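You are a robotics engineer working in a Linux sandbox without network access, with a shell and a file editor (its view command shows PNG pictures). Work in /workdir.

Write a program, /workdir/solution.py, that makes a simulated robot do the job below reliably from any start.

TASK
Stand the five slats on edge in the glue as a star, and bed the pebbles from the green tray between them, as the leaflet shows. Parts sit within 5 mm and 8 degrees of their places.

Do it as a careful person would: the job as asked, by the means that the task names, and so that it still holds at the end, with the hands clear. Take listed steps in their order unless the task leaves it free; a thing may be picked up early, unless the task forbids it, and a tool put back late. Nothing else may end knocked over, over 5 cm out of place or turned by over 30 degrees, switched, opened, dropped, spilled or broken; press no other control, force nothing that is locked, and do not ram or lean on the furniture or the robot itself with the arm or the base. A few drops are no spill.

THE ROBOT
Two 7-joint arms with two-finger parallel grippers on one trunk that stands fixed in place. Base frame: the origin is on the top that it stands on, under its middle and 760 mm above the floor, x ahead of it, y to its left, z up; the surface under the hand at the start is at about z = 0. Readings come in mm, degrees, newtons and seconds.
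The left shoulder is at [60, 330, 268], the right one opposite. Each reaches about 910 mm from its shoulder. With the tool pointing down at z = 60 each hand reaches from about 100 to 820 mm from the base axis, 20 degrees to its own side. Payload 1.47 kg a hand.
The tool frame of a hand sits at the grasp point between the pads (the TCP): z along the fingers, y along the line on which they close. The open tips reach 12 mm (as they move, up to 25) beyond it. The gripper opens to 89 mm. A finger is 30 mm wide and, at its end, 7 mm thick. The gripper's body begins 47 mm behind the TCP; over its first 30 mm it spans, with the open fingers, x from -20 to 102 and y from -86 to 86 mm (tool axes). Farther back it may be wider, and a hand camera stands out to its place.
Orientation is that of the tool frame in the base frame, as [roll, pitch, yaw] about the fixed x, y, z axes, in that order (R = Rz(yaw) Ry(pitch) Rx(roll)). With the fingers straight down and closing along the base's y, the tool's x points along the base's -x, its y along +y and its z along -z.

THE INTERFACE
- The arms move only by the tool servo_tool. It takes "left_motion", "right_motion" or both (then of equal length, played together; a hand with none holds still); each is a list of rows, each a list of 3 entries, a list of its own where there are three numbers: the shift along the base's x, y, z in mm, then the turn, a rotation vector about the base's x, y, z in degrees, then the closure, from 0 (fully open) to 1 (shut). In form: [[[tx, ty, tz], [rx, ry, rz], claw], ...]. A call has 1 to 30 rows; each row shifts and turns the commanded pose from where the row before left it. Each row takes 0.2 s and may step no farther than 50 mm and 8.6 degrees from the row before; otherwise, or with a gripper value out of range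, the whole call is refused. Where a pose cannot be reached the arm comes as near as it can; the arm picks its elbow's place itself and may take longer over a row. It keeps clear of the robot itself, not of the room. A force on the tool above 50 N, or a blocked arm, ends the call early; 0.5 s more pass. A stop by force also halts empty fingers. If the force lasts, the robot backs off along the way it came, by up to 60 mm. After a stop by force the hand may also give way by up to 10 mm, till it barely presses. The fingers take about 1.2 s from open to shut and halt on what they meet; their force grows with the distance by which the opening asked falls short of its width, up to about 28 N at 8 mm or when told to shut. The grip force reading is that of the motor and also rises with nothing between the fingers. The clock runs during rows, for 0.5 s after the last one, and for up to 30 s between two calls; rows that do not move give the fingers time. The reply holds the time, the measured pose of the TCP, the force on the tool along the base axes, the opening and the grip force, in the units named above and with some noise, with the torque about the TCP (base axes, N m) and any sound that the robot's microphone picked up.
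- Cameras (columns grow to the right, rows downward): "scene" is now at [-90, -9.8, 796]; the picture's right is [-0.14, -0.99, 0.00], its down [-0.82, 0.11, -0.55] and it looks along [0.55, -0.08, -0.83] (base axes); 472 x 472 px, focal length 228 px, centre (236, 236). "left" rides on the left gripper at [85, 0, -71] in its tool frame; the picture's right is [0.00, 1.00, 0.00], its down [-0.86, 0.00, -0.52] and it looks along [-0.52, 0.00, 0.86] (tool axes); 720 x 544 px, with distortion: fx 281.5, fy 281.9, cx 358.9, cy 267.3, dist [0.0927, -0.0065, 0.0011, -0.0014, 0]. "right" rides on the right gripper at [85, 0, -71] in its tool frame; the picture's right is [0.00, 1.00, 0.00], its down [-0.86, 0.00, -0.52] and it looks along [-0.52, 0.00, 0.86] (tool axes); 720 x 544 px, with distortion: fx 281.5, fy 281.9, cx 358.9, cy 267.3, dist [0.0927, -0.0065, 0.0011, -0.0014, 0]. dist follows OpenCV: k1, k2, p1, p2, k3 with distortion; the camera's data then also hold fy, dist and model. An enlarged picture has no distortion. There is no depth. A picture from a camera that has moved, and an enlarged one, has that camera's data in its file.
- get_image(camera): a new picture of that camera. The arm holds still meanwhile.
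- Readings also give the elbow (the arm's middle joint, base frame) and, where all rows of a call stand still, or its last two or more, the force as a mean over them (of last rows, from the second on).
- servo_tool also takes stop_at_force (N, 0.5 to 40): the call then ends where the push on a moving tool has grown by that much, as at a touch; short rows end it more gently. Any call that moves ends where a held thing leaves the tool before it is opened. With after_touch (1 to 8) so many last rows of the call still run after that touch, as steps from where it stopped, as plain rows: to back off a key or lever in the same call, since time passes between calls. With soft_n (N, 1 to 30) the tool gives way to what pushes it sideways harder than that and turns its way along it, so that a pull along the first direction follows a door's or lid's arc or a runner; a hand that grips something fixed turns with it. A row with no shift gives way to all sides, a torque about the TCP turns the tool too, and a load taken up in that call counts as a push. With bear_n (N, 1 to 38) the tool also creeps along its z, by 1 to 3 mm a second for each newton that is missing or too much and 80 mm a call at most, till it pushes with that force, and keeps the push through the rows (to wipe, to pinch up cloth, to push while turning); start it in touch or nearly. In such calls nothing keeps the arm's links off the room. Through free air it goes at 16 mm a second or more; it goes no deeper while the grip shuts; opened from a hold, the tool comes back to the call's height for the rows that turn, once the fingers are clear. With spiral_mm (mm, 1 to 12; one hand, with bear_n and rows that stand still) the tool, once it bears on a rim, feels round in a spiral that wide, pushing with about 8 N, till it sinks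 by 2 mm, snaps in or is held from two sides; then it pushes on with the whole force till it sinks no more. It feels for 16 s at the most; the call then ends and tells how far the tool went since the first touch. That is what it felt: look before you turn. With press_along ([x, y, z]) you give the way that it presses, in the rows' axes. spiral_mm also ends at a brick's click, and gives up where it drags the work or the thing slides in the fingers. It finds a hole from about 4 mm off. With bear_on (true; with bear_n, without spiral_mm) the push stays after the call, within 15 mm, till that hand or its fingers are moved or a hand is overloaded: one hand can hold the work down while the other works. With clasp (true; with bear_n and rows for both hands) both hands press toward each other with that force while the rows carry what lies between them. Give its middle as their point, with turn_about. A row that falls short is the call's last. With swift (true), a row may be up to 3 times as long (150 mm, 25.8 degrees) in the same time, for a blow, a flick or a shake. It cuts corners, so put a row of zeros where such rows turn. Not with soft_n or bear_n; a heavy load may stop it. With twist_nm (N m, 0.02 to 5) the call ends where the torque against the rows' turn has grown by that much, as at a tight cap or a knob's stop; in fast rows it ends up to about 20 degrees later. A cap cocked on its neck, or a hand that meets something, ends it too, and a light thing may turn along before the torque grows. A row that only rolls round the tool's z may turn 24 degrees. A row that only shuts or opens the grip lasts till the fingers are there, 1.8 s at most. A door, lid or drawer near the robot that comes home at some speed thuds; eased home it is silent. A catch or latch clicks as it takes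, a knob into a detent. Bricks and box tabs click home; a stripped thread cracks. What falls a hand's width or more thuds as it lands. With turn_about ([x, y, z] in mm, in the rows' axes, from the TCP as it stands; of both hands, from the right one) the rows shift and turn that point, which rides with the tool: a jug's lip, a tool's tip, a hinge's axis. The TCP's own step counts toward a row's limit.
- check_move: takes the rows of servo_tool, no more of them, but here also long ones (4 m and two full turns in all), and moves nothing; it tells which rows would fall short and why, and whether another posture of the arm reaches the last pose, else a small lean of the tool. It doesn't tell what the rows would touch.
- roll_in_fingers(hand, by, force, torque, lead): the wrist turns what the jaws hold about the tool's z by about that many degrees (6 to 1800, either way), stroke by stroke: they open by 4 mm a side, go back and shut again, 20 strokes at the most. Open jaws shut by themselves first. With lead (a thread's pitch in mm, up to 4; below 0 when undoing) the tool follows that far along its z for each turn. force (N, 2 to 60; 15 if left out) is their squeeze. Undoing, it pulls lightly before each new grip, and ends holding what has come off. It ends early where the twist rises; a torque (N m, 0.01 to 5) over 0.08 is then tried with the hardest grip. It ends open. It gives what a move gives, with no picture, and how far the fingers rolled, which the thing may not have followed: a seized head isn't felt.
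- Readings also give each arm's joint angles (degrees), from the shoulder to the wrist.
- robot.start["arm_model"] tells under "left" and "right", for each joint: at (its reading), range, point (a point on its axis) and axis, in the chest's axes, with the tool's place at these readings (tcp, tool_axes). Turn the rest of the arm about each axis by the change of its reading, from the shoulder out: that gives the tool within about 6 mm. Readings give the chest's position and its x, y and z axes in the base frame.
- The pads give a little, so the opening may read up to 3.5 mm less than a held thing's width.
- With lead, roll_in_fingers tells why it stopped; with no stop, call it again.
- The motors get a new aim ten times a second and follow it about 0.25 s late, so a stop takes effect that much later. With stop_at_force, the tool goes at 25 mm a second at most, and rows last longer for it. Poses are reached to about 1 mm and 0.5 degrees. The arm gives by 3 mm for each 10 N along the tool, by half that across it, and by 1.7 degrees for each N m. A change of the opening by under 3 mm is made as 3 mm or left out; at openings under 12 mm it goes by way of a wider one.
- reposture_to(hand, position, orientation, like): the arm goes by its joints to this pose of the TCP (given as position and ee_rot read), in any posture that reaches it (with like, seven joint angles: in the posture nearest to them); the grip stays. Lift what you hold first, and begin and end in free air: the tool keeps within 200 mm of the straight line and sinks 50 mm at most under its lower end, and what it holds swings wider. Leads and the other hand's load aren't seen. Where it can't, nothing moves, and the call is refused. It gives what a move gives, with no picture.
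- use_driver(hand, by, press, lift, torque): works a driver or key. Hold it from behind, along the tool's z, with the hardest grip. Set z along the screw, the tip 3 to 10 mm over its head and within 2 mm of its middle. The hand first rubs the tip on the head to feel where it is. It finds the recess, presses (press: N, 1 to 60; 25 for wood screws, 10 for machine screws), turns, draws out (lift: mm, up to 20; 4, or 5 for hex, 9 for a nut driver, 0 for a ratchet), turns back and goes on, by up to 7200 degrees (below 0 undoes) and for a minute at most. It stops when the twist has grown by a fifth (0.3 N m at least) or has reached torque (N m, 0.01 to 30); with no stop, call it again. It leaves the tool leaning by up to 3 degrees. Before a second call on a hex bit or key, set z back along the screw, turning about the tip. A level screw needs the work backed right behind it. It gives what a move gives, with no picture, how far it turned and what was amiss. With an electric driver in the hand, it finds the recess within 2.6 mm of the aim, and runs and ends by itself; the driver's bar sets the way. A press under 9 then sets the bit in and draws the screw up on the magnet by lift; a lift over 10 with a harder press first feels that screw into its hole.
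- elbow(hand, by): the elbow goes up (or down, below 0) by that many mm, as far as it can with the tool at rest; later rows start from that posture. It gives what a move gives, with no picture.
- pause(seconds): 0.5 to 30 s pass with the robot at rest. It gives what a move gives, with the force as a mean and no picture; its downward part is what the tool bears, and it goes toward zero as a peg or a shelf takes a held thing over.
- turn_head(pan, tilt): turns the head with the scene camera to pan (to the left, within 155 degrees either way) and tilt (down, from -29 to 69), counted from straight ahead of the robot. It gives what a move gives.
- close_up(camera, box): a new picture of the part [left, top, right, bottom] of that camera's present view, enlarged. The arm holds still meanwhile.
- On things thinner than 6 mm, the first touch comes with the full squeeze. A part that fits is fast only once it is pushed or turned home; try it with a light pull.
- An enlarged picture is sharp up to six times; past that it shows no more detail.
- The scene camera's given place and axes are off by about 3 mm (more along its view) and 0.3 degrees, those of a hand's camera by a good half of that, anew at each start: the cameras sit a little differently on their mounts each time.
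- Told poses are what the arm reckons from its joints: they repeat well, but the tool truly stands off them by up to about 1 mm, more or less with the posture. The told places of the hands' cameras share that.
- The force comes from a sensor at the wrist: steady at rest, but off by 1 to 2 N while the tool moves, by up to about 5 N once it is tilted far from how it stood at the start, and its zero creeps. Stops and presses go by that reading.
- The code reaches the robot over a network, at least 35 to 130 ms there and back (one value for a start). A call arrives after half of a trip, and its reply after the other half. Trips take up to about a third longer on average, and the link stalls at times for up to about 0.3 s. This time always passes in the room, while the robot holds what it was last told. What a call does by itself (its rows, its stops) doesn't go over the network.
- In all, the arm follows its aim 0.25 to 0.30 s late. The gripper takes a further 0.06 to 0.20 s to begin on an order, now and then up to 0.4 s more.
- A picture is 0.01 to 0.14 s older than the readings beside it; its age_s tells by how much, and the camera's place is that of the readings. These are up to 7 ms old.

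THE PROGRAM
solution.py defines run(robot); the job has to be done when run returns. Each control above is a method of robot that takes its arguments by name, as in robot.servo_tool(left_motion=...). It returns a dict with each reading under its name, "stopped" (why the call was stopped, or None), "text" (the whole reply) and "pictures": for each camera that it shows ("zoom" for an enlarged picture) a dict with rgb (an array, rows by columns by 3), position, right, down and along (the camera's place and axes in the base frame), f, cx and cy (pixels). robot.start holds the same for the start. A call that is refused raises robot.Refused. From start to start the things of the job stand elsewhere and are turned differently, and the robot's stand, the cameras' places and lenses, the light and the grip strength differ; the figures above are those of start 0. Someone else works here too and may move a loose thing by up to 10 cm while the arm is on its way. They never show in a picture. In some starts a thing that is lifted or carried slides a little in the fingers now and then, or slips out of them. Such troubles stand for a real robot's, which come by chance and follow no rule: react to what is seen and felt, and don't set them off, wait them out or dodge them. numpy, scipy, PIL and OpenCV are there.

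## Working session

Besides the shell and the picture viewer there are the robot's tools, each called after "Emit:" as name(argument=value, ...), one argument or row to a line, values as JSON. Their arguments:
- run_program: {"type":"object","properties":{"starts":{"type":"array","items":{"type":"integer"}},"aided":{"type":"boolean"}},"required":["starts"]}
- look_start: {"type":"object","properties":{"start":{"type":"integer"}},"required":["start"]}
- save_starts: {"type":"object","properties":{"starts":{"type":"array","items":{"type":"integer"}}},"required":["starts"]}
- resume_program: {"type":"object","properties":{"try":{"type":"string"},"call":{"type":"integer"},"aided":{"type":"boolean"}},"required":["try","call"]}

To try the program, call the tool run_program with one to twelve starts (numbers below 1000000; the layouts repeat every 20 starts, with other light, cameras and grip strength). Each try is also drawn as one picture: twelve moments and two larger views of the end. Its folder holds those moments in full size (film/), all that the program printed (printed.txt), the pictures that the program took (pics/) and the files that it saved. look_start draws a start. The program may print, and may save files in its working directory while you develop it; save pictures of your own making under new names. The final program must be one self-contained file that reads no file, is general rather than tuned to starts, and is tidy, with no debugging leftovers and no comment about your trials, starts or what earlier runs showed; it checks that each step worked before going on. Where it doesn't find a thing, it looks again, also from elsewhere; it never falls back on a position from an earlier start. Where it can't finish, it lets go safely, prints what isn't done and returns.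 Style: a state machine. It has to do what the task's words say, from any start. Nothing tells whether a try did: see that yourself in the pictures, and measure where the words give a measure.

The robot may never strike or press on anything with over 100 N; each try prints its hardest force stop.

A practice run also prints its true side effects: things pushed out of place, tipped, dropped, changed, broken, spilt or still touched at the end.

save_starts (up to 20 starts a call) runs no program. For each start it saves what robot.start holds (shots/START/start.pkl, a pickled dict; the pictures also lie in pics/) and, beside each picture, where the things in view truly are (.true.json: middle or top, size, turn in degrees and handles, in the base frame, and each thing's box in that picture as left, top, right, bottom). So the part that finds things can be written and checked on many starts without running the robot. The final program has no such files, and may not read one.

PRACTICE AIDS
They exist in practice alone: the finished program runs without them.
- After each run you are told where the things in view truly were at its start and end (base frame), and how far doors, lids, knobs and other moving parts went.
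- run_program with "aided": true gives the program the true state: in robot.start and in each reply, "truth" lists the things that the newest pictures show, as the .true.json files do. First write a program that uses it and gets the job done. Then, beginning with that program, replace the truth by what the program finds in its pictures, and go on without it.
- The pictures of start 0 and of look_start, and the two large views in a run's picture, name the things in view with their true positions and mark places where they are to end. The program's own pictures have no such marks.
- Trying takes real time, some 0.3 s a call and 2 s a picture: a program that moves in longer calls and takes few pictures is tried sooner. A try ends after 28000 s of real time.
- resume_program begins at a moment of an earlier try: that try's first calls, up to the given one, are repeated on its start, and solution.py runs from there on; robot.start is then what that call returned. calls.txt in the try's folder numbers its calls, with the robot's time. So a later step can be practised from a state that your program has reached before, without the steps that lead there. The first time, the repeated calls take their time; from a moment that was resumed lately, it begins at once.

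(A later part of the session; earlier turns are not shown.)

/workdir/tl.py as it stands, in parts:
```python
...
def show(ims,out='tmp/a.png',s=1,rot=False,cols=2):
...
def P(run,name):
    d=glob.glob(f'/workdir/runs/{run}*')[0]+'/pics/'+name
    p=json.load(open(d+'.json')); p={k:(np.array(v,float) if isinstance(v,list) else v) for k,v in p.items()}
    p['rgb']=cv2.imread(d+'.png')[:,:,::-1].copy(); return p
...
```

```bash
cd /workdir; sed -n 1010,1504p core.py
```

```text
        changed = self.arm is not self.arms[side]
        if changed:
            self.arm = self.arms[side]
            self.other_arm.park()
        return changed

    def floor_at(self, view, pose, reach):
        """The height that a part rests on. One that reaches out both ways from its middle may bridge a gap."""
        if box_distance(to_frame(self.board, pose[:2]), BOARD_EDGES[:2]) < 0:
            return GLUE_Z
        if self.tray is not None and box_distance(to_frame(self.tray, pose[:2]), TRAY_HALF) < 0:
            return TRAY_Z
        halves = to_world(pose, np.linspace([(0, 0)] * 2, [(reach, 0), (-reach, 0)], 10))
        room = np.minimum(rack_distance(find_rack(view, pose), halves),
                          box_distance(to_frame(self.board, halves), BOARD_EDGES[:2]))
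        return RACK_Z if (room.min(0) < 0).all() else TABLE_Z

    def board_guesses(self):
        """Where the board may be: where it was, then as it shows from high up."""
        if self.board is not None:
            yield self.board
        for lookout in ((360, 0), (330, -130), (330, 130), (400, 0)):
            self.arm.hold_camera(lookout, 430.0)
            board = find_board(self.arm.look(), np.array([360.0, lookout[1]]), (130, 200))
            if board is not None:
                yield board

    def locate_board(self):
        """Measures the board from above and gives that view."""
        for guess in self.board_guesses():
            if self.arm.mount_error is None:
                self.arm.calibrate(guess)
            self.arm.hold_camera(guess, 310.0)
            view = self.arm.look(guess, (125, 125))
            board = fit_board(view, guess)
            if board is not None:
                for part in self.on_board:
                    part.pose = compose(board, relative(self.board, part.pose))
                self.board = board
                return view
        raise Trouble("the glued board is not to be seen")

    def look_closely(self, part):
        """The part as it shows from straight above, or None."""
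        if part.kind == "slat":
            self.arm.hold_camera(part.pose, 250.0, tilt=10.0)
            view = self.arm.look(part.pose, (85, 85))
            self.rack = find_rack(view, part.pose)
            seen = find_slats(view, part.pose, (25, 25), self.floor_at, [part] if part.floor == GLUE_Z else [], 0.52)
            return min(seen, key=lambda slat: apart(slat.pose, part.pose), default=None)
        self.arm.hold_camera(part.pose, 205.0, tilt=8.0)
        view = self.arm.look(part.pose, (22, 22), part.floor + 8)
        seen = fit_pebble(view, part.kind, part.pose, part.floor)
        if not seen.exact:
            traced = trace_pebble(view, part.kind, part.pose, part.floor)
            seen = traced if traced.fit > min(seen.fit, 0.55) else seen
        return seen if seen.fit > (0.2 if seen.exact else 0.5) and apart(seen.pose, part.pose) < 5 else None

    def look_over(self, centre, half):
        self.arm.hold_camera(centre, 130 + 1.5 * max(half))
        return self.arm.look(centre, np.add(half, 20))

    def tray_guesses(self):
        """Where the green tray may be: where it was, then as it shows from high up."""
        if self.tray is not None:
            yield self.tray
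        for lookout in ((400, self.board[1] - 250), (350, self.board[1] - 350), (450, self.board[1] - 150)):
            self.arm.hold_camera(lookout, 430.0)
            tray = find_tray(self.arm.look(), lookout, (220, 300))
            if tray is not None:
                yield tray

    def locate_tray(self):
        """Measures the green tray from above and gives that view and its region."""
        for guess in self.tray_guesses():
            half = np.abs(turned(TRAY_HALF * [(1, 1), (1, -1)], guess[2])).max(0)
            view = self.look_over(guess, half)
            tray = find_tray(view, guess, half + 20)
            if tray is not None:
                self.tray = tray
                return view, tray[:2], half
        raise Trouble("the green tray is not to be seen")

    def note_lead(self, point):
        """Keeps in mind that the part at hand is to be looked for near this point."""
        others = [(kind, old) for kind, old in self.leads if kind != self.part.kind or apart(old, point) > 50]
        self.leads = [(self.part.kind, np.array(point[:2]))] + others

    def stock_views(self, kind):
        """Views, with their regions, in which to look for a part: the likeliest first."""
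        for lead in [lead for lead in self.leads if lead[0] == kind]:
            yield self.look_over(lead[1], (110, 110)), lead[1], (110, 110)
            self.leads = [other for other in self.leads if other is not lead]
        if kind == "slat":
            rack = self.board[:2] + (10, 240), (130, 150)
            yield self.look_over(*rack), *rack
        else:
            yield self.locate_tray()
        for y in sorted((-330, -120, 90, 300), key=lambda y: abs(y - 60 * self.arm.sign)):
            for x in (90, -120):
                region = self.board[:2] + (x, y), (115, 125)
                yield self.look_over(*region), *region

    def take_stock(self, view):
        """Settles what lies on the board, and what lies in each place."""
        known = self.on_board
        expected = known + [Part(place.kind, compose(self.board, place.pose), GLUE_Z)
                            for place in self.places if place.tries and place.part is None]
        slats = find_slats(view, self.board, (100, 100), self.floor_at,
                           [part for part in expected if part.kind == "slat"])
        pebbles = find_pebbles(view, self.board, (105, 105), self.floor_at,
                               [part for part in expected if part.kind != "slat"], slats)
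        self.on_board = [slat for slat in slats if slat.floor == GLUE_Z]
        for pebble in pebbles:
            seen = next((old for old in known
                         if old.exact and old.kind == pebble.kind and apart(old.pose, pebble.pose) < 1.5), None)
            if seen is None and pebble.floor == GLUE_Z:
                seen = self.look_closely(pebble)
            if seen is not None:
                pose = np.append(pebble.pose[:2], seen.pose[2]) if seen.exact else seen.pose
                self.on_board.append(replace(seen, pose=pose))
        for part in known:
            if all(part.gap(other) > -3 for other in self.on_board):
                seen = self.look_closely(part)
                if seen is not None and seen.floor == GLUE_Z:
                    self.on_board = distinct(self.on_board + [seen])
        for place in self.places:
            place.judge(self.board, self.on_board)

    # ---- planning

    def surroundings(self, *without):
        parts = [part for part in self.on_board + self.off_board if part not in without]
        return Surroundings(parts, self.board, self.rack, self.tray, self.mishaps)

    def goals_for(self, part, place, around):
        """Free poses close to a place, with what it costs to be that far off it."""
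        pose = compose(self.board, place.pose)
        steps, flips = ((0.6, 1.2), (0, 180)) if place.kind == "slat" else ((1.1, 2.2, 3.1), (0,))
        pull = 0.3 if place.kind == "slat" and place.tries else 0.0  # a slat that is set anew keeps closer
        outline, goals = replace(part, pose=pose).outline(), []
        for nudge in [np.zeros(2)] + [step * heading(angle) for step in steps for angle in range(0, 360, 30)]:
            shift = turned(place.ease, self.board[2]) + nudge
            room = around.room(outline + shift, GLUE_Z + 8).min()
            if room > (0 if place.kind == "slat" else 1) and np.linalg.norm(shift) < 3.15:
                cost = 0.3 * nudge @ nudge + pull * shift @ shift + max(0.0, 2.2 - room) ** 2
                goals += [(*(pose[:2] + shift), pose[2] + flip, cost) for flip in flips]
        return goals

    def lies_wrong(self, part):
        """Whether it leans or lies on its side, or on its back while there is hope of turning it over."""
        return not part.exact or not part.upright and self.rolls < MOST_ROLLS

    def move_to_place(self, part, grasps, around):
        """The best way straight to an open place, or None."""
        moves = []
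        for place in () if self.lies_wrong(part) else self.open_places:
            if place.kind == part.kind and place.part in (None, self.part):
                move = best_move(self.arm, grasps, self.goals_for(part, place, around), GLUE_Z, around)
                moves.append(move and replace(move, place=place))
                if move and (move.cost < 2 or part.kind == "slat"):
                    break
        return cheapest(moves)

    def move_aside(self, part, grasps, around):
        """The best way to a free spot: in the tray, or in front of the board for slats and pebbles to be rolled."""
        if part.kind == "slat":
            goals = [(*to_world(self.board, (x, 0)), self.board[2] + yaw, -x / 20)
                     for x in (-128, -160, -192) for yaw in (90, -90)]
            goals = [goal for goal in goals if around.distances(np.array([goal[:2]]), 0.0)[0] > 20]
            return best_move(self.arm, grasps, goals, TABLE_Z, around)
        if self.lies_wrong(part):
            spots = to_world(self.board, LANE + [(0, 0), (0, 50), (0, -50)])
            spot = spots[around.distances(spots, 0.0).argmax()]
            goals = [(*spot, part.pose[2] - part.askew(self.board[2]) + flip, flip / 90) for flip in (0, 180)]
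            return best_move(self.arm, grasps, goals, TABLE_Z, around)
        spots = to_world(self.tray, grid((0, 0), TRAY_HALF - (70, 70), 4.0).reshape(-1, 2))
        spot = spots[around.distances(spots, GLUE_Z + 1).argmax()]
        goals = [(*spot, part.pose[2] + turn, abs(turn) / 200) for turn in range(-135, 181, 45)]
        return best_move(self.arm, grasps, goals, TRAY_Z, around)

    def may_roll(self, pebble, around):
        """Whether a pebble lies across the lane in front of the board, clear of others."""
        return (box_distance(to_frame(self.board, pebble.pose[:2]) - LANE, LANE_HALF) < 0
                and abs(pebble.askew(self.board[2])) < 40
                and around.distances(pebble.pose[None, :2], 0.0)[0] > 40)

    def make_room(self):
        """The neighbour to take away so that the fingers get at the part, or None."""
        def rank(other):
            still_stuck = not usable_grasps(self.arm, self.part, self.surroundings(self.part, other))
            return still_stuck, other.kind == "slat", other.gap(self.part)

        return min((other for other in self.on_board + self.off_board
                    if other is not self.part and other.gap(self.part) < 20
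                    and usable_grasps(self.arm, other, self.surroundings(other))), key=rank, default=None)

    def doubt_neighbours(self):
        """Counts a try for a place that is blocked, and has the parts round it judged strictly again."""
        for blocked in self.open_places[:1]:
            blocked.tries += 2
            for place in self.places:
                place.done = place.done and apart(place.pose, blocked.pose) > 60

    # ---- handling

    def tool_over(self, pose):
        return compose(pose, self.move.grasp.pose)

    def tool_height(self, floor):
        return floor + self.move.grasp.lift + TIP_REACH

    def check_hold(self):
        if not self.arm.holds():
            raise Trouble(f"the {self.part.kind} part has left the fingers")
        if self.move.place is not None and abs(self.arm.opening - self.held_width) > 2:
            raise Trouble(f"the {self.part.kind} part has turned in the fingers")

    def lower(self, tool, z):
        """Lowers the held part till it rests. Tells how far above z that is."""
        for depth, step, force in ((-3, 2.5, 2.5), (3, 0.6, 1.5), (10, 1.0, 1.5)):
            if self.arm.sink(tool, z - depth, step, force):
                break
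        return self.arm.pose[2] - z

    def let_go(self):
        self.arm.grip(self.arm.opening + 2 * RELEASE_GAP + 1)
        self.held_width = None
        self.arm.rise(CARRY_Z)

    # ---- states

    def prepare(self):
        """Tunes both hands' cameras on the bare glue."""
        for side in ("right", "left"):
            self.use(side)
            glue = self.locate_board().colours(at_height(grid(self.board, (80, 60), 3.0, self.board[2]), GLUE_Z))
            self.arm.white = self.arm.white * np.median(glue, (0, 1))
        self.prepared = True
        return State.REVIEW

    def review(self):
        """Measures the board and all on it, and settles which places come next."""
        self.take_stock(self.locate_board())
        todo = [place for place in self.places if not place.done and place.tries < MOST_TRIES]
        if not todo and not self.inspected:
            self.inspected = True
            self.on_board = [replace(part, exact=False) for part in self.on_board]
            return State.REVIEW
        if not todo or self.picks >= MOST_PICKS:
            return State.FINISH
        settled = [place.part for place in self.places if place not in todo]
        self.strays = [part for part in self.on_board if part not in settled]
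        self.open_places = [place for place in todo if place.step == todo[0].step]
        return State.FIND

    def find(self):
        """Chooses the part: one that lies amiss on the board, else one from the stock."""
        self.part = min(self.strays, key=lambda part: part.kind == "slat", default=None)
        kind = (self.part or self.open_places[0]).kind
        if self.use("left" if kind == "slat" else "right"):
            self.locate_board()
        if self.part is not None:
            return State.PLAN
        for view, centre, half in self.stock_views(kind):
            found = (find_slats(view, centre, half, self.floor_at) if kind == "slat" else
                     find_pebbles(view, centre, half, self.floor_at, slats=self.on_board))
            found = [part for part in found if part.floor != GLUE_Z]
            self.off_board = found + [part for part in self.off_board if box_distance(part.pose[:2] - centre, half) > 0]
            choices = [part for part in found if part.kind == kind]
            for part in sorted(choices, key=lambda part: (part.fit < 0.7, apart(part.pose, self.board))):
                seen = self.look_closely(part)
                if seen is not None and seen.floor != GLUE_Z:
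                    self.off_board = [other for other in self.off_board if other.gap(seen) > -3 and other is not part]
                    self.off_board.append(seen)
                    self.part = seen
                    return State.PLAN
        self.open_places[0].tries += 4
        raise Trouble(f"no {kind} part is to be found")

    def plan(self):
        """Settles the grasp and the goal. A part that cannot go straight to a place is set aside first."""
        part, around = self.part, self.surroundings(self.part)
        grasps = usable_grasps(self.arm, part, around)
        flat_slat = part.kind == "slat" and not part.upright
        if flat_slat and part.floor == TABLE_Z and (not grasps or self.misses % 3 == 2):
            return State.DRAG
        if part.kind != "slat" and self.lies_wrong(part) and self.may_roll(part, around):
            return State.ROLL
        hemmed_in = not grasps or self.misses % 4 == 3 and part.kind != "slat"
        neighbour = self.make_room() if hemmed_in else None
        if neighbour is not None:
            part, around = neighbour, self.surroundings(neighbour)
            self.part, self.open_places, grasps = part, [], usable_grasps(self.arm, part, around)
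        elif not grasps:
            self.open_places[0].tries += 2
            raise Trouble(f"the fingers have no room at the {part.kind} part")
        if part.kind == "slat" and not part.upright:
            grasp = min(grasps, key=lambda grasp: grasp.cost)
            self.move = Move(grasp.cost, grasp, part.pose, part.floor)
            return State.PICK
        wanted = part.floor != GLUE_Z and self.open_places and not self.lies_wrong(part)
        self.move = self.move_to_place(part, grasps, around)
        if self.move is None or self.move.cost > 4 and part.kind != "slat":
            aside = self.move_aside(part, grasps, around)
            if aside and (self.move or wanted):
                moved = replace(part, pose=aside.goal, floor=aside.floor)
                onward = self.move_to_place(moved, usable_grasps(self.arm, moved, around), around)
                aside = onward and replace(aside, cost=aside.cost + onward.cost + 1.5)
            self.move = cheapest([self.move, aside])
        if self.move is None:
            self.doubt_neighbours()
            raise Trouble(f"there is no room to set the {part.kind} part down")
        return State.PICK

    def pick(self):
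        arm, part, grasp = self.arm, self.part, self.move.grasp
        tool = self.tool_over(part.pose)
        arm.travel(*tool[:2], CARRY_Z, tool[2], opening=grasp.width + 2 * grasp.gap)
        if part.kind == "slat":
            seen = fit_slat(arm.look(part.pose, (66, 24), part.floor + part.height, part.pose[2]), part, 4.0)
        else:
            fit = fit_pebble if part.traced is None else trace_pebble
            seen = fit(arm.look(part.pose, (22, 22), part.floor + 8), part.kind, part.pose, part.floor)
        least, reach = (0.5, 4.5) if part.kind == "slat" else (0.1, 2.8)
        if seen.fit > least and apart(seen.pose, part.pose) < reach:
            part.pose = seen.pose if part.kind == "slat" else part.pose
        elif self.doubted is None or apart(self.doubted, part.pose) > 2.5:
            self.doubted = part.pose
            raise Trouble(f"the {part.kind} part does not show where it was")
        tool, z = self.tool_over(part.pose), self.tool_height(part.floor)
        arm.travel(*tool[:2], CARRY_Z, tool[2])
        self.mishaps.append(tool)
        self.misses += 1
        if arm.sink(tool, z + 14, 4.0, 2.5) or arm.sink(tool, z, 3.0, 2.5):
            if arm.pose[2] > z + 4:
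                raise Trouble(f"a finger met something beside the {part.kind} part")
            arm.rise(arm.pose[2] + 1)
        arm.grip(0.0)
        if not arm.holds() or abs(arm.opening + 1 - grasp.width) > (4 if part.exact else 14):
            raise Trouble(f"the fingers closed to {arm.opening} mm on a width of {grasp.width:.1f} mm")
        self.mishaps.pop()
        self.picks += 1
        self.misses, self.balked, self.held_width = 0, False, arm.opening
        self.on_board = [other for other in self.on_board if other is not part]
        self.off_board = [other for other in self.off_board if other is not part]
        arm.rise(CARRY_Z)
        self.check_hold()
        return State.STAND_UP if part.kind == "slat" and not part.upright else State.CARRY

    def drag(self):
        """Draws a slat that lies flat between rack and board into the open, under the shut fingertips."""
        arm, slat = self.arm, self.part
        goal = way_out(arm, slat, self.surroundings(slat))
        yaw = wrap(slat.pose[2], 180)
        self.picks += 1
        self.misses = 0
        self.note_lead(goal)
        arm.travel(*slat.pose[:2], CARRY_Z, yaw, opening=0.0)
        if not arm.sink((*slat.pose[:2], yaw), slat.height + TIP_REACH - 4, 2.5, 2.5):
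            raise Trouble("the fingertips did not meet the slat")
        arm.follow(arm.line(arm.pose, np.r_[goal[:2], arm.pose[2:]], 2.5), bear_n=4.0)
        arm.rise(CARRY_Z)
        return State.REVIEW

    def roll(self):
        """Rolls a pebble along the lane, with the fingertips on it like two rails.

        One on its side is rolled on. One on its back may go only one way, so the ways take turns.
        """
        arm, pebble = self.arm, self.part
        if pebble.traced is None:
            self.roll_way = -self.roll_way
        way = self.board[2] + self.roll_way + pebble.askew(self.board[2])
        tilt = ROLL_TILTS[self.rolls % len(ROLL_TILTS)]
        length = np.ptp(pebble.outline() @ heading(way + 90))
        top = np.append(pebble.pose[:2], PEBBLE_HEIGHT[pebble.kind])
        start = top + orientation(way, tilt) @ (PAD_HALF - 5, 0, -TIP_REACH - 20)
        self.picks += 1
        self.rolls += 1
        self.note_lead(pebble.pose)
        arm.travel(*start, way, tilt, opening=0.61 * length)
        if arm.reach(30.0, 2.0, stop_at_force=2.5):
            raise Trouble(f"the fingertips did not meet the {pebble.kind} pebble")
        end = arm.pose + np.r_[ROLL_STROKE * heading(way), 0, 0, 0, 0]
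        arm.follow([arm.pose] * 2 + arm.line(arm.pose, end, 1.55), bear_n=5.0)
        arm.reach(-3.0, 1.5)
        arm.grip(length + 10)
        arm.rise(CARRY_Z)
        return State.REVIEW

    def stand_up(self):
        """Passes a slat that was taken flat to the other hand, which takes it by its faces."""
        giver, taker, grasp = self.arm, self.other_arm, self.move.grasp
        middle = np.array(HANDOVER)
        offsets = abs(grasp.pose[0]), abs(grasp.pose[0]) - 64
        depths = TIP_REACH + grasp.lift - SLAT_THICKNESS / 2, TIP_REACH + 10 - SLAT_HEIGHT / 2 + 45
        turns = (180.0, 0.0, 45.0 * giver.sign), (0.0, 0.0, 45.0 * giver.sign)
        for arm, offset, depth, turn, opening in zip((giver, taker), offsets, depths, turns, (None, 34.0)):
            position = middle + (offset, 0, 0) - depth * orientation(*turn)[:, 2]
            arm.travel(*position, *turn, opening=opening, step=25.0)
            arm.travel(*position, *turn)
            self.check_hold()
        if taker.reach(45.0, 3.0, stop_at_force=3.0):
            taker.grip(0.0, soft_n=3.0)
        if not taker.holds() or taker.opening > SLAT_THICKNESS + 3:
            taker.grip(34.0)
            taker.reach(-45.0, 6.0)
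            raise Trouble("the second hand took no hold of the slat")
        giver.grip(SLAT_HEIGHT + 14)
        self.arm, self.held_width = taker, taker.opening
        self.part = replace(self.part, upright=True)
        self.move.grasp = Grasp(np.array([offsets[1], 0.0, 0.0]), SLAT_THICKNESS, 10.0, 6.0, 0.0)
        giver.reach(-45.0, 6.0)
        giver.park()
        taker.unwind()
        return State.RECOVER

    def carry(self):
        """Takes the part over its goal, and makes sure that the board is still there."""
        tool = self.tool_over(self.move.goal)
        self.arm.travel(*tool[:2], CARRY_Z, tool[2], step=25.0)
        self.check_hold()
        if self.move.place is not None:
            goal = relative(self.board, self.move.goal)
            board = register(self.arm.look(), self.board, [part for part in self.on_board if part.kind == "slat"])
            if board is None:
                self.locate_board()
                self.move.goal = compose(self.board, goal)
            else:
                self.move.goal[:2] += 0.7 * (to_world(board, goal[:2]) - self.move.goal[:2])
        tool = self.tool_over(self.move.goal)
        self.arm.travel(*tool[:2], CARRY_Z, tool[2], step=25.0)
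        return State.SET_DOWN

    def set_down(self):
        part, move = self.part, self.move
        tool = self.tool_over(move.goal)
        above = self.lower(tool, self.tool_height(move.floor))
        self.check_hold()
        if move.place is not None:
            move.place.tries += 1
            self.rolls = 0
            if above > 6:
                self.mishaps.append(tool)
                raise Trouble(f"the {part.kind} part came to rest {above:.0f} mm above the glue")
        if move.floor == GLUE_Z:
            self.on_board.append(Part(part.kind, move.goal, GLUE_Z))
        else:
            self.off_board.append(replace(part, pose=move.goal, floor=move.floor))
            if above > 8 and not self.balked:
                self.balked = True
                raise Trouble(f"the {part.kind} part came to rest on something as it was set aside")
            if move.floor != TRAY_Z:
                self.note_lead(move.goal)
        self.let_go()
        return State.REVIEW

    def recover(self):
        """Gets the hand clear, and has what it holds set aside."""
        if not self.prepared:
            return State.PREPARE
        if self.held_width is not None and not self.arm.holds():
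            self.held_width = None
            self.note_lead(self.arm.pose)
        if self.held_width is None and self.arm.pose[2] < CARRY_Z - 15:
            self.arm.grip(max(self.arm.asked, self.arm.opening + 4))
        self.arm.rise(CARRY_Z)
        for arm in self.arms.values():
            if arm.stuck:
                arm.unwind()
        self.other_arm.park()
        if self.held_width is None:
            return State.REVIEW
        aside = self.move_aside(self.part, [self.move.grasp], self.surroundings(self.part))
        self.move = aside or Move(0.0, self.move.grasp, self.part.pose, self.part.floor)
        return State.CARRY

    def finish(self):
        missing = [place for place in self.places if not place.done]
        for place in missing:
            print(f"Not done: the {place.kind} part at {place.pose[:2].round().tolist()} on the board.")
        if not missing:
            print("The star is complete.")
        if self.held_width is not None and self.recover() is State.CARRY:
            self.carry()
            self.lower(self.tool_over(self.move.goal), self.tool_height(self.move.floor))
            self.let_go()
        for arm in self.arms.values():
            arm.park()
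        return State.END


def run(robot):
    Job(robot).run()
```

```bash
cd /workdir; cat tl.py; ls runs/042_start209; ls runs/042_start209/pics | tail -60; cat runs/042_start209/printed.txt; ls shots | head -50; ls shots/300 shots/300/pics
```

```text
import pickle,cv2,numpy as np,sys,json,glob
def L(run,name): return pickle.load(open(glob.glob(f'/workdir/runs/{run}*')[0]+f'/{name}.pkl','rb'))
def show(ims,out='tmp/a.png',s=1,rot=False,cols=2):
    o=[]
    for im in ims:
        if rot: im=cv2.rotate(im,cv2.ROTATE_180)
        if im.ndim==2: im=np.dstack([im]*3)
        o.append(cv2.resize(im,None,fx=s,fy=s,interpolation=cv2.INTER_CUBIC if s>=1 else cv2.INTER_AREA))
    H=max(i.shape[0] for i in o);W=max(i.shape[1] for i in o)
    cols=min(cols,len(o)); rows=-(-len(o)//cols)
    M=np.zeros((H*rows,W*cols,3),np.uint8)
    for k,i in enumerate(o): M[k//cols*H:k//cols*H+i.shape[0],k%cols*W:k%cols*W+i.shape[1]]=i
    cv2.imwrite('/workdir/'+out,M[:,:,::-1])
def P(run,name):
    d=glob.glob(f'/workdir/runs/{run}*')[0]+'/pics/'+name
    p=json.load(open(d+'.json')); p={k:(np.array(v,float) if isinstance(v,list) else v) for k,v in p.items()}
    p['rgb']=cv2.imread(d+'.png')[:,:,::-1].copy(); return p
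ST=[0,1,6,8,11,13,19,25]
def D(s,name,run='009'): return pickle.load(open(f'/workdir/runs/{run}_start{s}/{name}.pkl','rb'))
import importlib.util as _iu
def core():
    sys.path.insert(0,'/workdir'); import core as c; return c
def VS(run):
    d=glob.glob(f'/workdir/runs/{run}*')[0]
    vs=pickle.load(open(d+'/views.pkl','rb'))
    names=sorted((f.split('/')[-1][:-4] for f in glob.glob(d+'/pics/*.png') if not f.split('/')[-1].startswith('000_')),key=lambda n:int(n.split('_')[0]))
    for v in vs:
        v['name']=names[v['n']-1] if v['n']<=len(names) else None; v['run']=run
    return vs
def V(v):
    c=core(); return c.View(P(v['run'],v['name']),v['position'],v['white'])
def PT(d):
    c=core(); return None if d is None else c.Part(d['kind'],d['pose'].copy(),d['floor'],d['upright'],d['exact'],traced=d.get('traced'))
def ortho(view,centre,half,z,step=0.25,yaw=0):
    c=core(); pts=c.grid(centre,half,step,yaw)[::-1,::-1]
    im=np.clip(view.colours(c.at_height(pts,z))*200,0,255).astype(np.uint8)
    def px(p): 
        q=c.turned(np.asarray(p)[...,:2]-np.asarray(centre)[:2],-yaw)
        return np.stack([im.shape[1]//2-q[...,1]/step,im.shape[0]//2-q[...,0]/step],-1)
    return np.ascontiguousarray(im),px
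def outline(part):
    c=core()
    if part.kind=='slat': return c.to_world(part.pose,np.array([(1,1),(1,-1),(-1,-1),(-1,1)])*part.half)
    return c.to_world(part.pose,c.heading(c.ANGLES)*part.radii[:,None])
def draw(im,px,pts,col=(0,255,0)):
    cv2.polylines(im,[np.rint(px(pts)*16).astype(np.int32)],True,col,1,cv2.LINE_AA,4)
calls.txt
film
film.png
pics
printed.txt
solution.py
627_zoom.json
627_zoom.png
635_right.json
635_right.png
643_zoom.json
643_zoom.png
646_zoom.json
646_zoom.png
648_zoom.json
648_zoom.png
651_zoom.json
651_zoom.png
653_zoom.json
653_zoom.png
662_right.json
662_right.png
670_zoom.json
670_zoom.png
673_zoom.json
673_zoom.png
676_zoom.json
676_zoom.png
679_zoom.json
679_zoom.png
681_zoom.json
681_zoom.png
689_right.json
689_right.png
699_zoom.json
699_zoom.png
702_zoom.json
702_zoom.png
705_zoom.json
705_zoom.png
708_zoom.json
708_zoom.png
711_zoom.json
711_zoom.png
713_zoom.json
713_zoom.png
715_zoom.json
715_zoom.png
718_zoom.json
718_zoom.png
720_zoom.json
720_zoom.png
723_zoom.json
723_zoom.png
725_zoom.json
725_zoom.png
727_zoom.json
727_zoom.png
729_zoom.json
729_zoom.png
732_zoom.json
732_zoom.png
735_zoom.json
735_zoom.png
739_zoom.json
739_zoom.png
FIND: no tan part is to be found
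FIND: no tan part is to be found
Not done: the tan part at [-75.0, -20.0] on the board.
0
1
10
11
12
13
14
15
16
17
18
19
2
3
300
301
302
303
304
305
306
307
308
309
310
311
312
313
314
315
316
317
318
319
4
5
6
7
8
9
shots/300:
pics
start.pkl

shots/300/pics:
000_left.json
000_left.png
000_left.true.json
000_right.json
000_right.png
000_right.true.json
000_scene.json
000_scene.png
000_scene.true.json
```

```bash
cd /workdir; cat > an14.py <<'E'
from tl import *
ims=[]
for s in range(300,320):
    im=cv2.imread(f'shots/{s}/pics/000_scene.png')[:,:,::-1][90:330,90:400].copy()
    cv2.putText(im,str(s),(4,16),0,0.55,(255,255,0),2); ims.append(im)
show(ims,'tmp/a.png',1,cols=5)
E
python an14.py
```

```text
(no output)
```

View /workdir/tmp/a.png

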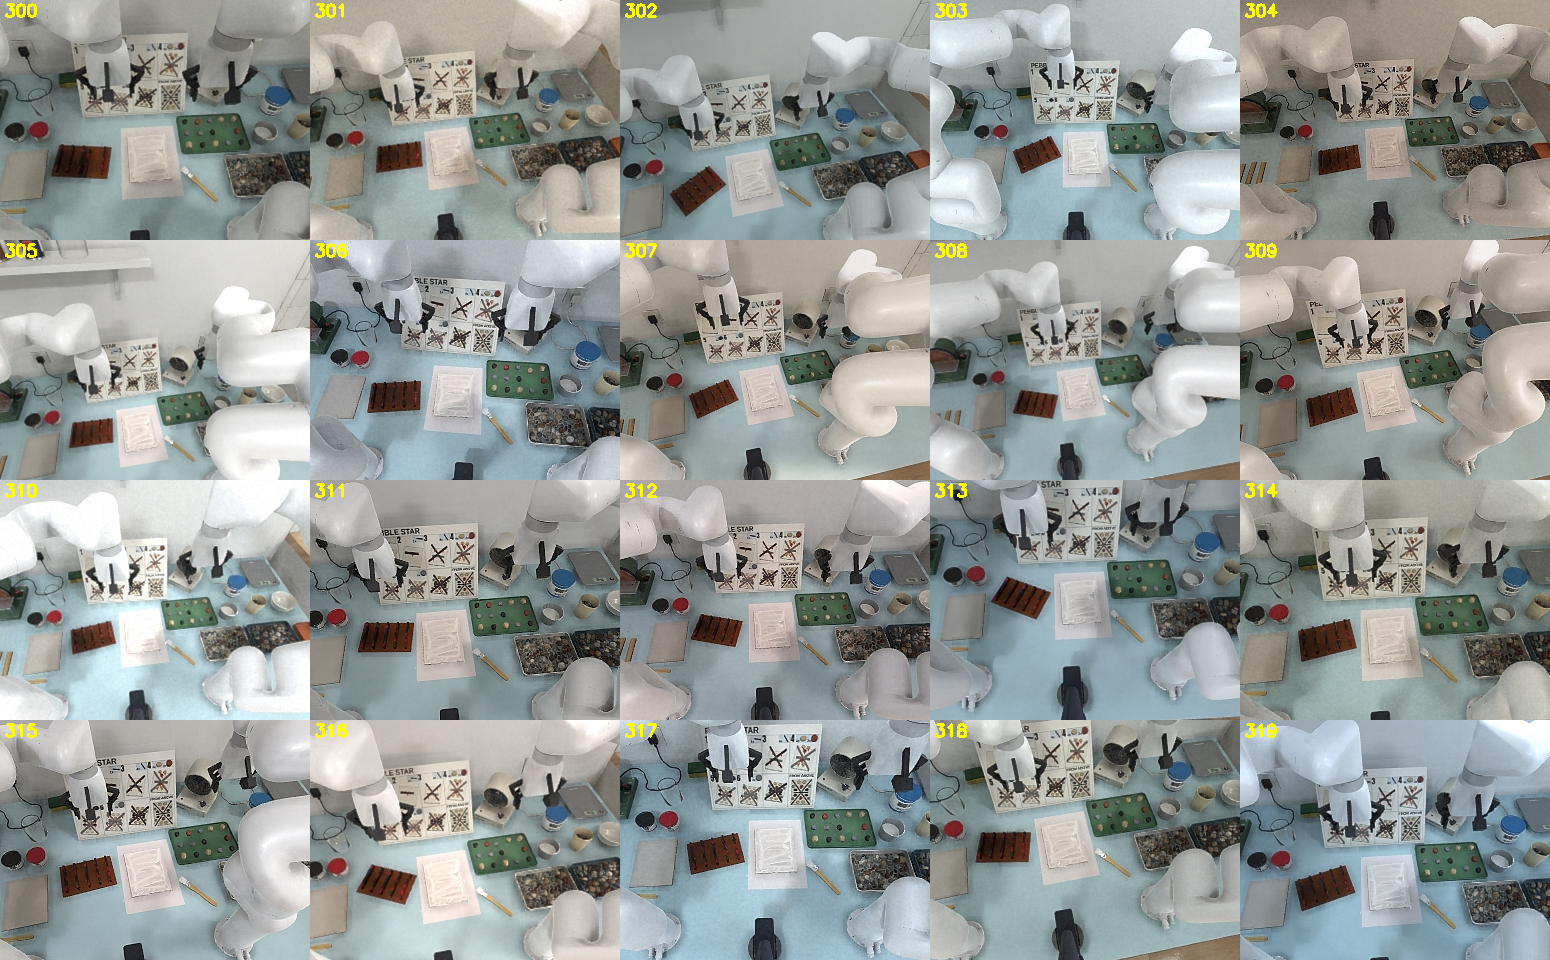

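```bash
cd /workdir; cat > an15.py <<'E'
from tl import *
ims=[]
for r in ('042_start209','040_start103'):
    ims.append(P(r,'000_scene')['rgb'])
ims.append(P('042_start209','346_zoom')['rgb']); ims.append(P('042_start209','373_zoom')['rgb'])
ims=[cv2.resize(i,None,fx=560/max(i.shape),fy=560/max(i.shape),interpolation=cv2.INTER_AREA) for i in ims]
show(ims,'tmp/a.png',1,cols=2)
E
python an15.py
```

```text
(no output)
```

View /workdir/tmp/a.png

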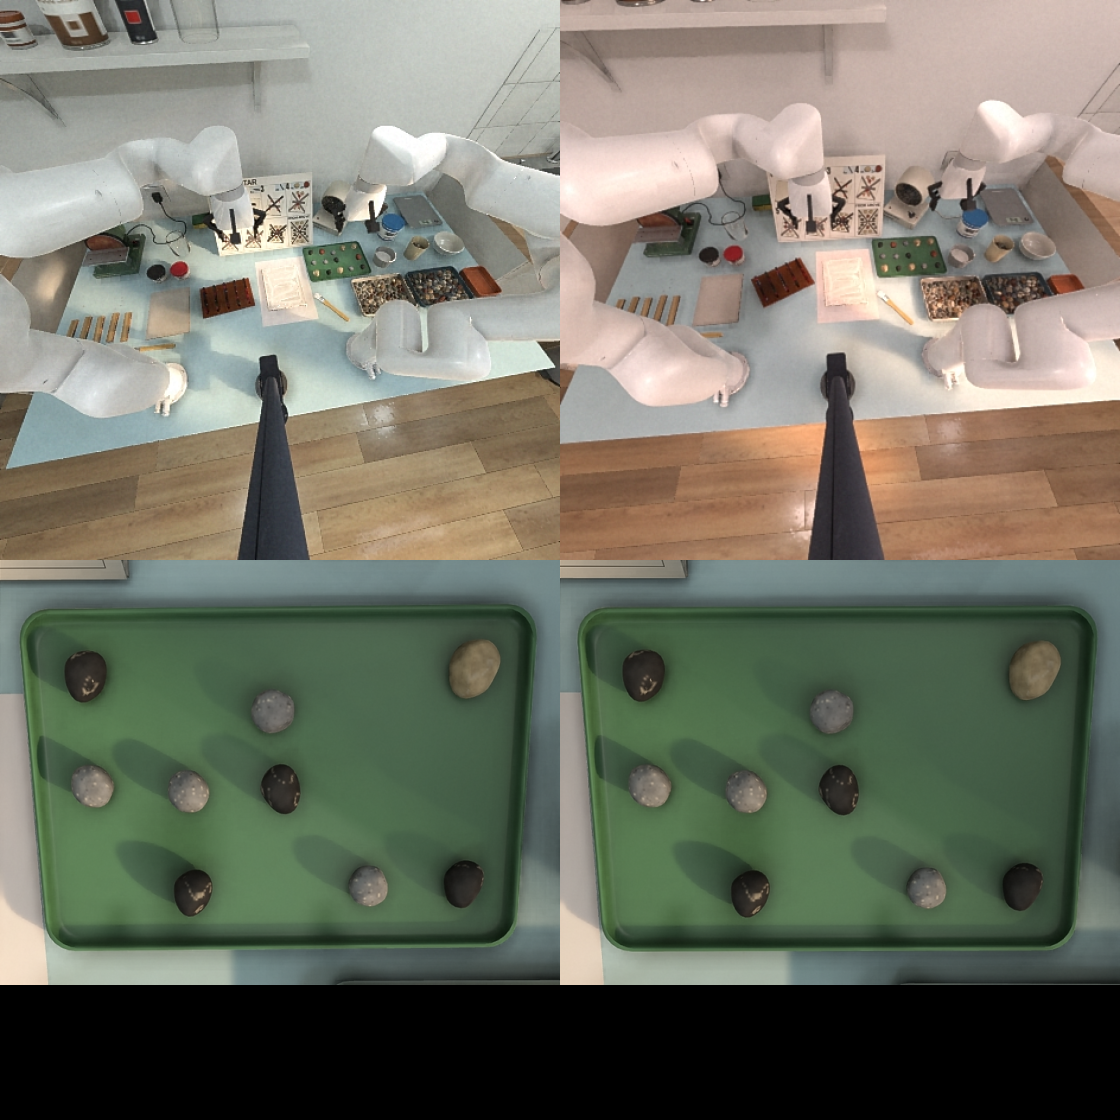

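Emit:
save_starts(
  starts=[320,321,322,323,324,325,326,327,328,329,330,331,332,333,334,335,336,337,338,339],
)

```text
shots/320: start.pkl, pics/000_scene.true.json, pics/000_right.true.json, pics/000_left.true.json
shots/321: start.pkl, pics/000_scene.true.json, pics/000_right.true.json, pics/000_left.true.json
shots/322: start.pkl, pics/000_scene.true.json, pics/000_right.true.json, pics/000_left.true.json
shots/323: start.pkl, pics/000_scene.true.json, pics/000_right.true.json, pics/000_left.true.json
shots/324: start.pkl, pics/000_scene.true.json, pics/000_right.true.json, pics/000_left.true.json
shots/325: start.pkl, pics/000_scene.true.json, pics/000_right.true.json, pics/000_left.true.json
shots/326: start.pkl, pics/000_scene.true.json, pics/000_right.true.json, pics/000_left.true.json
shots/327: start.pkl, pics/000_scene.true.json, pics/000_right.true.json, pics/000_left.true.json
shots/328: start.pkl, pics/000_scene.true.json, pics/000_right.true.json, pics/000_left.true.json
shots/329: start.pkl, pics/000_scene.true.json, pics/000_right.true.json, pics/000_left.true.json
shots/330: start.pkl, pics/000_scene.true.json, pics/000_right.true.json, pics/000_left.true.json
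shots/331: start.pkl, pics/000_scene.true.json, pics/000_right.true.json, pics/000_left.true.json
shots/332: start.pkl, pics/000_scene.true.json, pics/000_right.true.json, pics/000_left.true.json
shots/333: start.pkl, pics/000_scene.true.json, pics/000_right.true.json, pics/000_left.true.json
shots/334: start.pkl, pics/000_scene.true.json, pics/000_right.true.json, pics/000_left.true.json
shots/335: start.pkl, pics/000_scene.true.json, pics/000_right.true.json, pics/000_left.true.json
shots/336: start.pkl, pics/000_scene.true.json, pics/000_right.true.json, pics/000_left.true.json
shots/337: start.pkl, pics/000_scene.true.json, pics/000_right.true.json, pics/000_left.true.json
shots/338: start.pkl, pics/000_scene.true.json, pics/000_right.true.json, pics/000_left.true.json
shots/339: start.pkl, pics/000_scene.true.json, pics/000_right.true.json, pics/000_left.true.json
```

Emit:
save_starts(
  starts=[340,341,342,343,344,345,346,347,348,349,350,351,352,353,354,355,356,357,358,359],
)

```text
shots/340: start.pkl, pics/000_scene.true.json, pics/000_right.true.json, pics/000_left.true.json
shots/341: start.pkl, pics/000_scene.true.json, pics/000_right.true.json, pics/000_left.true.json
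shots/342: start.pkl, pics/000_scene.true.json, pics/000_right.true.json, pics/000_left.true.json
shots/343: start.pkl, pics/000_scene.true.json, pics/000_right.true.json, pics/000_left.true.json
shots/344: start.pkl, pics/000_scene.true.json, pics/000_right.true.json, pics/000_left.true.json
shots/345: start.pkl, pics/000_scene.true.json, pics/000_right.true.json, pics/000_left.true.json
shots/346: start.pkl, pics/000_scene.true.json, pics/000_right.true.json, pics/000_left.true.json
shots/347: start.pkl, pics/000_scene.true.json, pics/000_right.true.json, pics/000_left.true.json
shots/348: start.pkl, pics/000_scene.true.json, pics/000_right.true.json, pics/000_left.true.json
shots/349: start.pkl, pics/000_scene.true.json, pics/000_right.true.json, pics/000_left.true.json
shots/350: start.pkl, pics/000_scene.true.json, pics/000_right.true.json, pics/000_left.true.json
shots/351: start.pkl, pics/000_scene.true.json, pics/000_right.true.json, pics/000_left.true.json
shots/352: start.pkl, pics/000_scene.true.json, pics/000_right.true.json, pics/000_left.true.json
shots/353: start.pkl, pics/000_scene.true.json, pics/000_right.true.json, pics/000_left.true.json
shots/354: start.pkl, pics/000_scene.true.json, pics/000_right.true.json, pics/000_left.true.json
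shots/355: start.pkl, pics/000_scene.true.json, pics/000_right.true.json, pics/000_left.true.json
shots/356: start.pkl, pics/000_scene.true.json, pics/000_right.true.json, pics/000_left.true.json
shots/357: start.pkl, pics/000_scene.true.json, pics/000_right.true.json, pics/000_left.true.json
shots/358: start.pkl, pics/000_scene.true.json, pics/000_right.true.json, pics/000_left.true.json
shots/359: start.pkl, pics/000_scene.true.json, pics/000_right.true.json, pics/000_left.true.json
```

Emit:
save_starts(
  starts=[360,361,362,363,364,365,366,367,368,369,370,371,372,373,374,375,376,377,378,379],
)

```text
shots/360: start.pkl, pics/000_scene.true.json, pics/000_right.true.json, pics/000_left.true.json
shots/361: start.pkl, pics/000_scene.true.json, pics/000_right.true.json, pics/000_left.true.json
shots/362: start.pkl, pics/000_scene.true.json, pics/000_right.true.json, pics/000_left.true.json
shots/363: start.pkl, pics/000_scene.true.json, pics/000_right.true.json, pics/000_left.true.json
shots/364: start.pkl, pics/000_scene.true.json, pics/000_right.true.json, pics/000_left.true.json
shots/365: start.pkl, pics/000_scene.true.json, pics/000_right.true.json, pics/000_left.true.json
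shots/366: start.pkl, pics/000_scene.true.json, pics/000_right.true.json, pics/000_left.true.json
shots/367: start.pkl, pics/000_scene.true.json, pics/000_right.true.json, pics/000_left.true.json
shots/368: start.pkl, pics/000_scene.true.json, pics/000_right.true.json, pics/000_left.true.json
shots/369: start.pkl, pics/000_scene.true.json, pics/000_right.true.json, pics/000_left.true.json
shots/370: start.pkl, pics/000_scene.true.json, pics/000_right.true.json, pics/000_left.true.json
shots/371: start.pkl, pics/000_scene.true.json, pics/000_right.true.json, pics/000_left.true.json
shots/372: start.pkl, pics/000_scene.true.json, pics/000_right.true.json, pics/000_left.true.json
shots/373: start.pkl, pics/000_scene.true.json, pics/000_right.true.json, pics/000_left.true.json
shots/374: start.pkl, pics/000_scene.true.json, pics/000_right.true.json, pics/000_left.true.json
shots/375: start.pkl, pics/000_scene.true.json, pics/000_right.true.json, pics/000_left.true.json
shots/376: start.pkl, pics/000_scene.true.json, pics/000_right.true.json, pics/000_left.true.json
shots/377: start.pkl, pics/000_scene.true.json, pics/000_right.true.json, pics/000_left.true.json
shots/378: start.pkl, pics/000_scene.true.json, pics/000_right.true.json, pics/000_left.true.json
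shots/379: start.pkl, pics/000_scene.true.json, pics/000_right.true.json, pics/000_left.true.json
```

Emit:
save_starts(
  starts=[380,381,382,383,384,385,386,387,388,389,390,391,392,393,394,395,396,397,398,399],
)

```text
shots/380: start.pkl, pics/000_scene.true.json, pics/000_right.true.json, pics/000_left.true.json
shots/381: start.pkl, pics/000_scene.true.json, pics/000_right.true.json, pics/000_left.true.json
shots/382: start.pkl, pics/000_scene.true.json, pics/000_right.true.json, pics/000_left.true.json
shots/383: start.pkl, pics/000_scene.true.json, pics/000_right.true.json, pics/000_left.true.json
shots/384: start.pkl, pics/000_scene.true.json, pics/000_right.true.json, pics/000_left.true.json
shots/385: start.pkl, pics/000_scene.true.json, pics/000_right.true.json, pics/000_left.true.json
shots/386: start.pkl, pics/000_scene.true.json, pics/000_right.true.json, pics/000_left.true.json
shots/387: start.pkl, pics/000_scene.true.json, pics/000_right.true.json, pics/000_left.true.json
shots/388: start.pkl, pics/000_scene.true.json, pics/000_right.true.json, pics/000_left.true.json
shots/389: start.pkl, pics/000_scene.true.json, pics/000_right.true.json, pics/000_left.true.json
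shots/390: start.pkl, pics/000_scene.true.json, pics/000_right.true.json, pics/000_left.true.json
shots/391: start.pkl, pics/000_scene.true.json, pics/000_right.true.json, pics/000_left.true.json
shots/392: start.pkl, pics/000_scene.true.json, pics/000_right.true.json, pics/000_left.true.json
shots/393: start.pkl, pics/000_scene.true.json, pics/000_right.true.json, pics/000_left.true.json
shots/394: start.pkl, pics/000_scene.true.json, pics/000_right.true.json, pics/000_left.true.json
shots/395: start.pkl, pics/000_scene.true.json, pics/000_right.true.json, pics/000_left.true.json
shots/396: start.pkl, pics/000_scene.true.json, pics/000_right.true.json, pics/000_left.true.json
shots/397: start.pkl, pics/000_scene.true.json, pics/000_right.true.json, pics/000_left.true.json
shots/398: start.pkl, pics/000_scene.true.json, pics/000_right.true.json, pics/000_left.true.json
shots/399: start.pkl, pics/000_scene.true.json, pics/000_right.true.json, pics/000_left.true.json
```

```bash
cd /workdir; cat > an14.py <<'E'
from tl import *
ims=[]
for s in range(320,400):
    im=cv2.imread(f'shots/{s}/pics/000_scene.png')[:,:,::-1][150:360,110:390].copy()
    im=cv2.resize(im,None,fx=0.6,fy=0.6,interpolation=cv2.INTER_AREA)
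    cv2.putText(im,str(s),(2,12),0,0.45,(255,0,0),1); ims.append(im)
show(ims,'tmp/a.png',1,cols=10)
E
python an14.py
```

```text
(no output)
```

View /workdir/tmp/a.png

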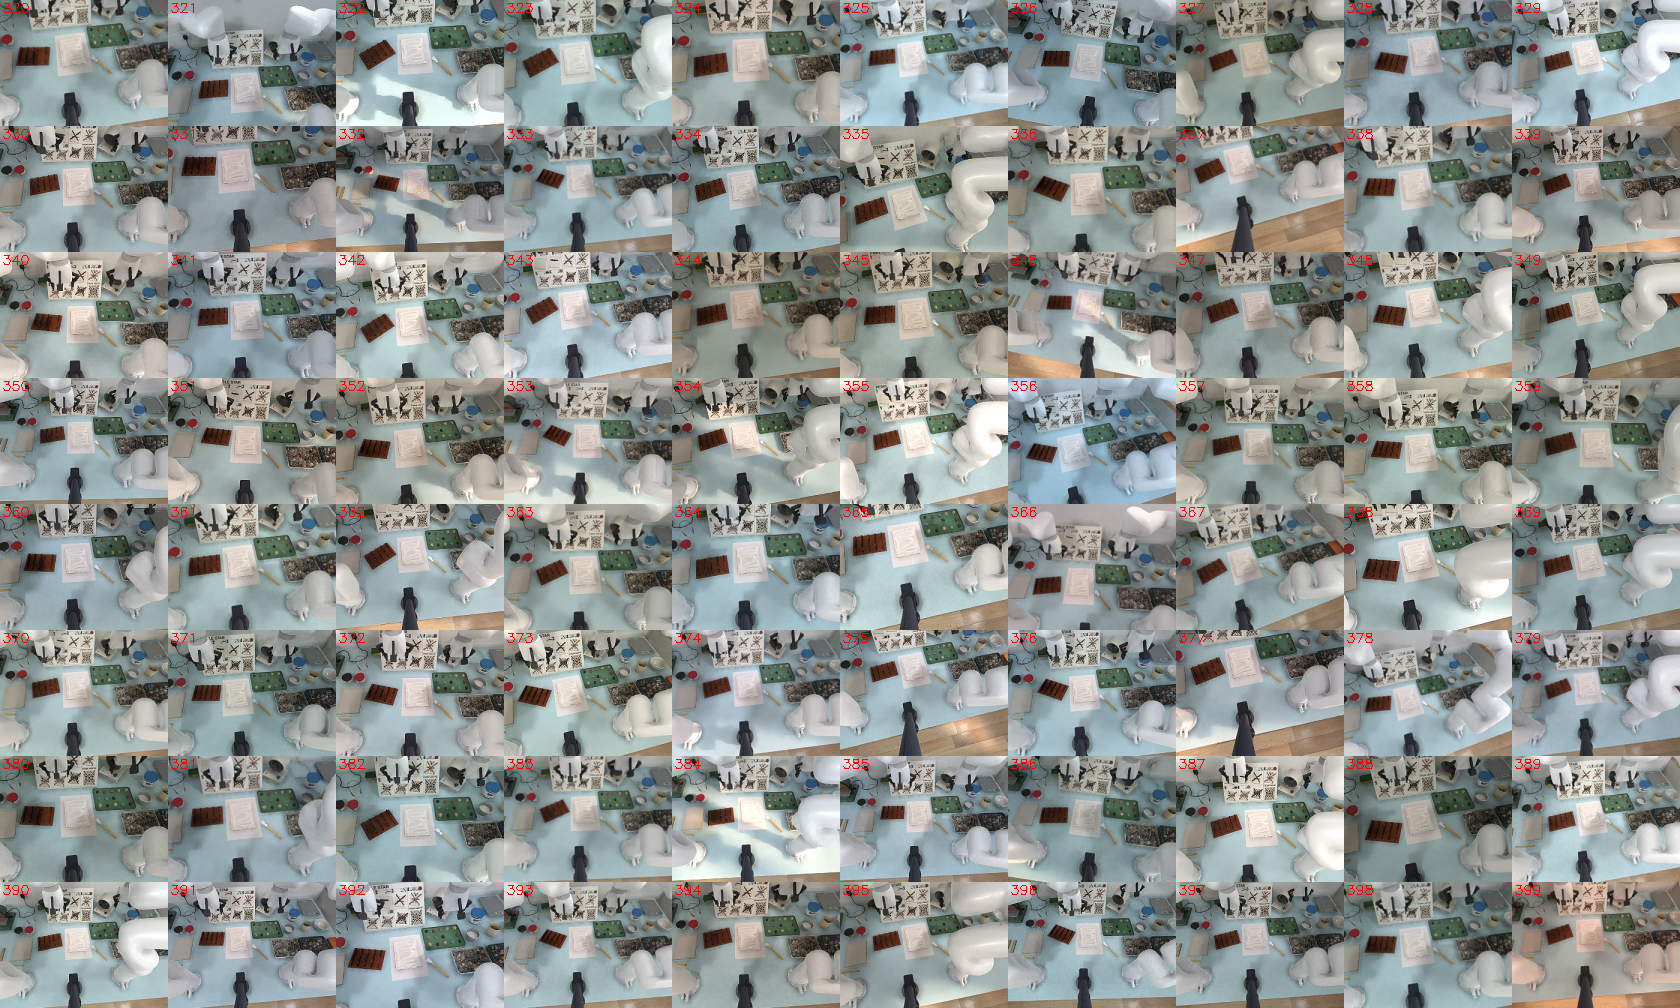

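```bash
cd /workdir; cat > an14.py <<'E'
from tl import *
ims=[]
for s in (322,332,346,354,384,399):
    for cam in ('left','right'):
        im=cv2.imread(f'shots/{s}/pics/000_{cam}.png')[:,:,::-1][:400].copy()
        im=cv2.resize(im,None,fx=0.55,fy=0.55,interpolation=cv2.INTER_AREA)
        cv2.putText(im,str(s),(2,12),0,0.45,(255,0,0),1); ims.append(im)
show(ims,'tmp/a.png',1,cols=4)
E
python an14.py
```

```text
(no output)
```

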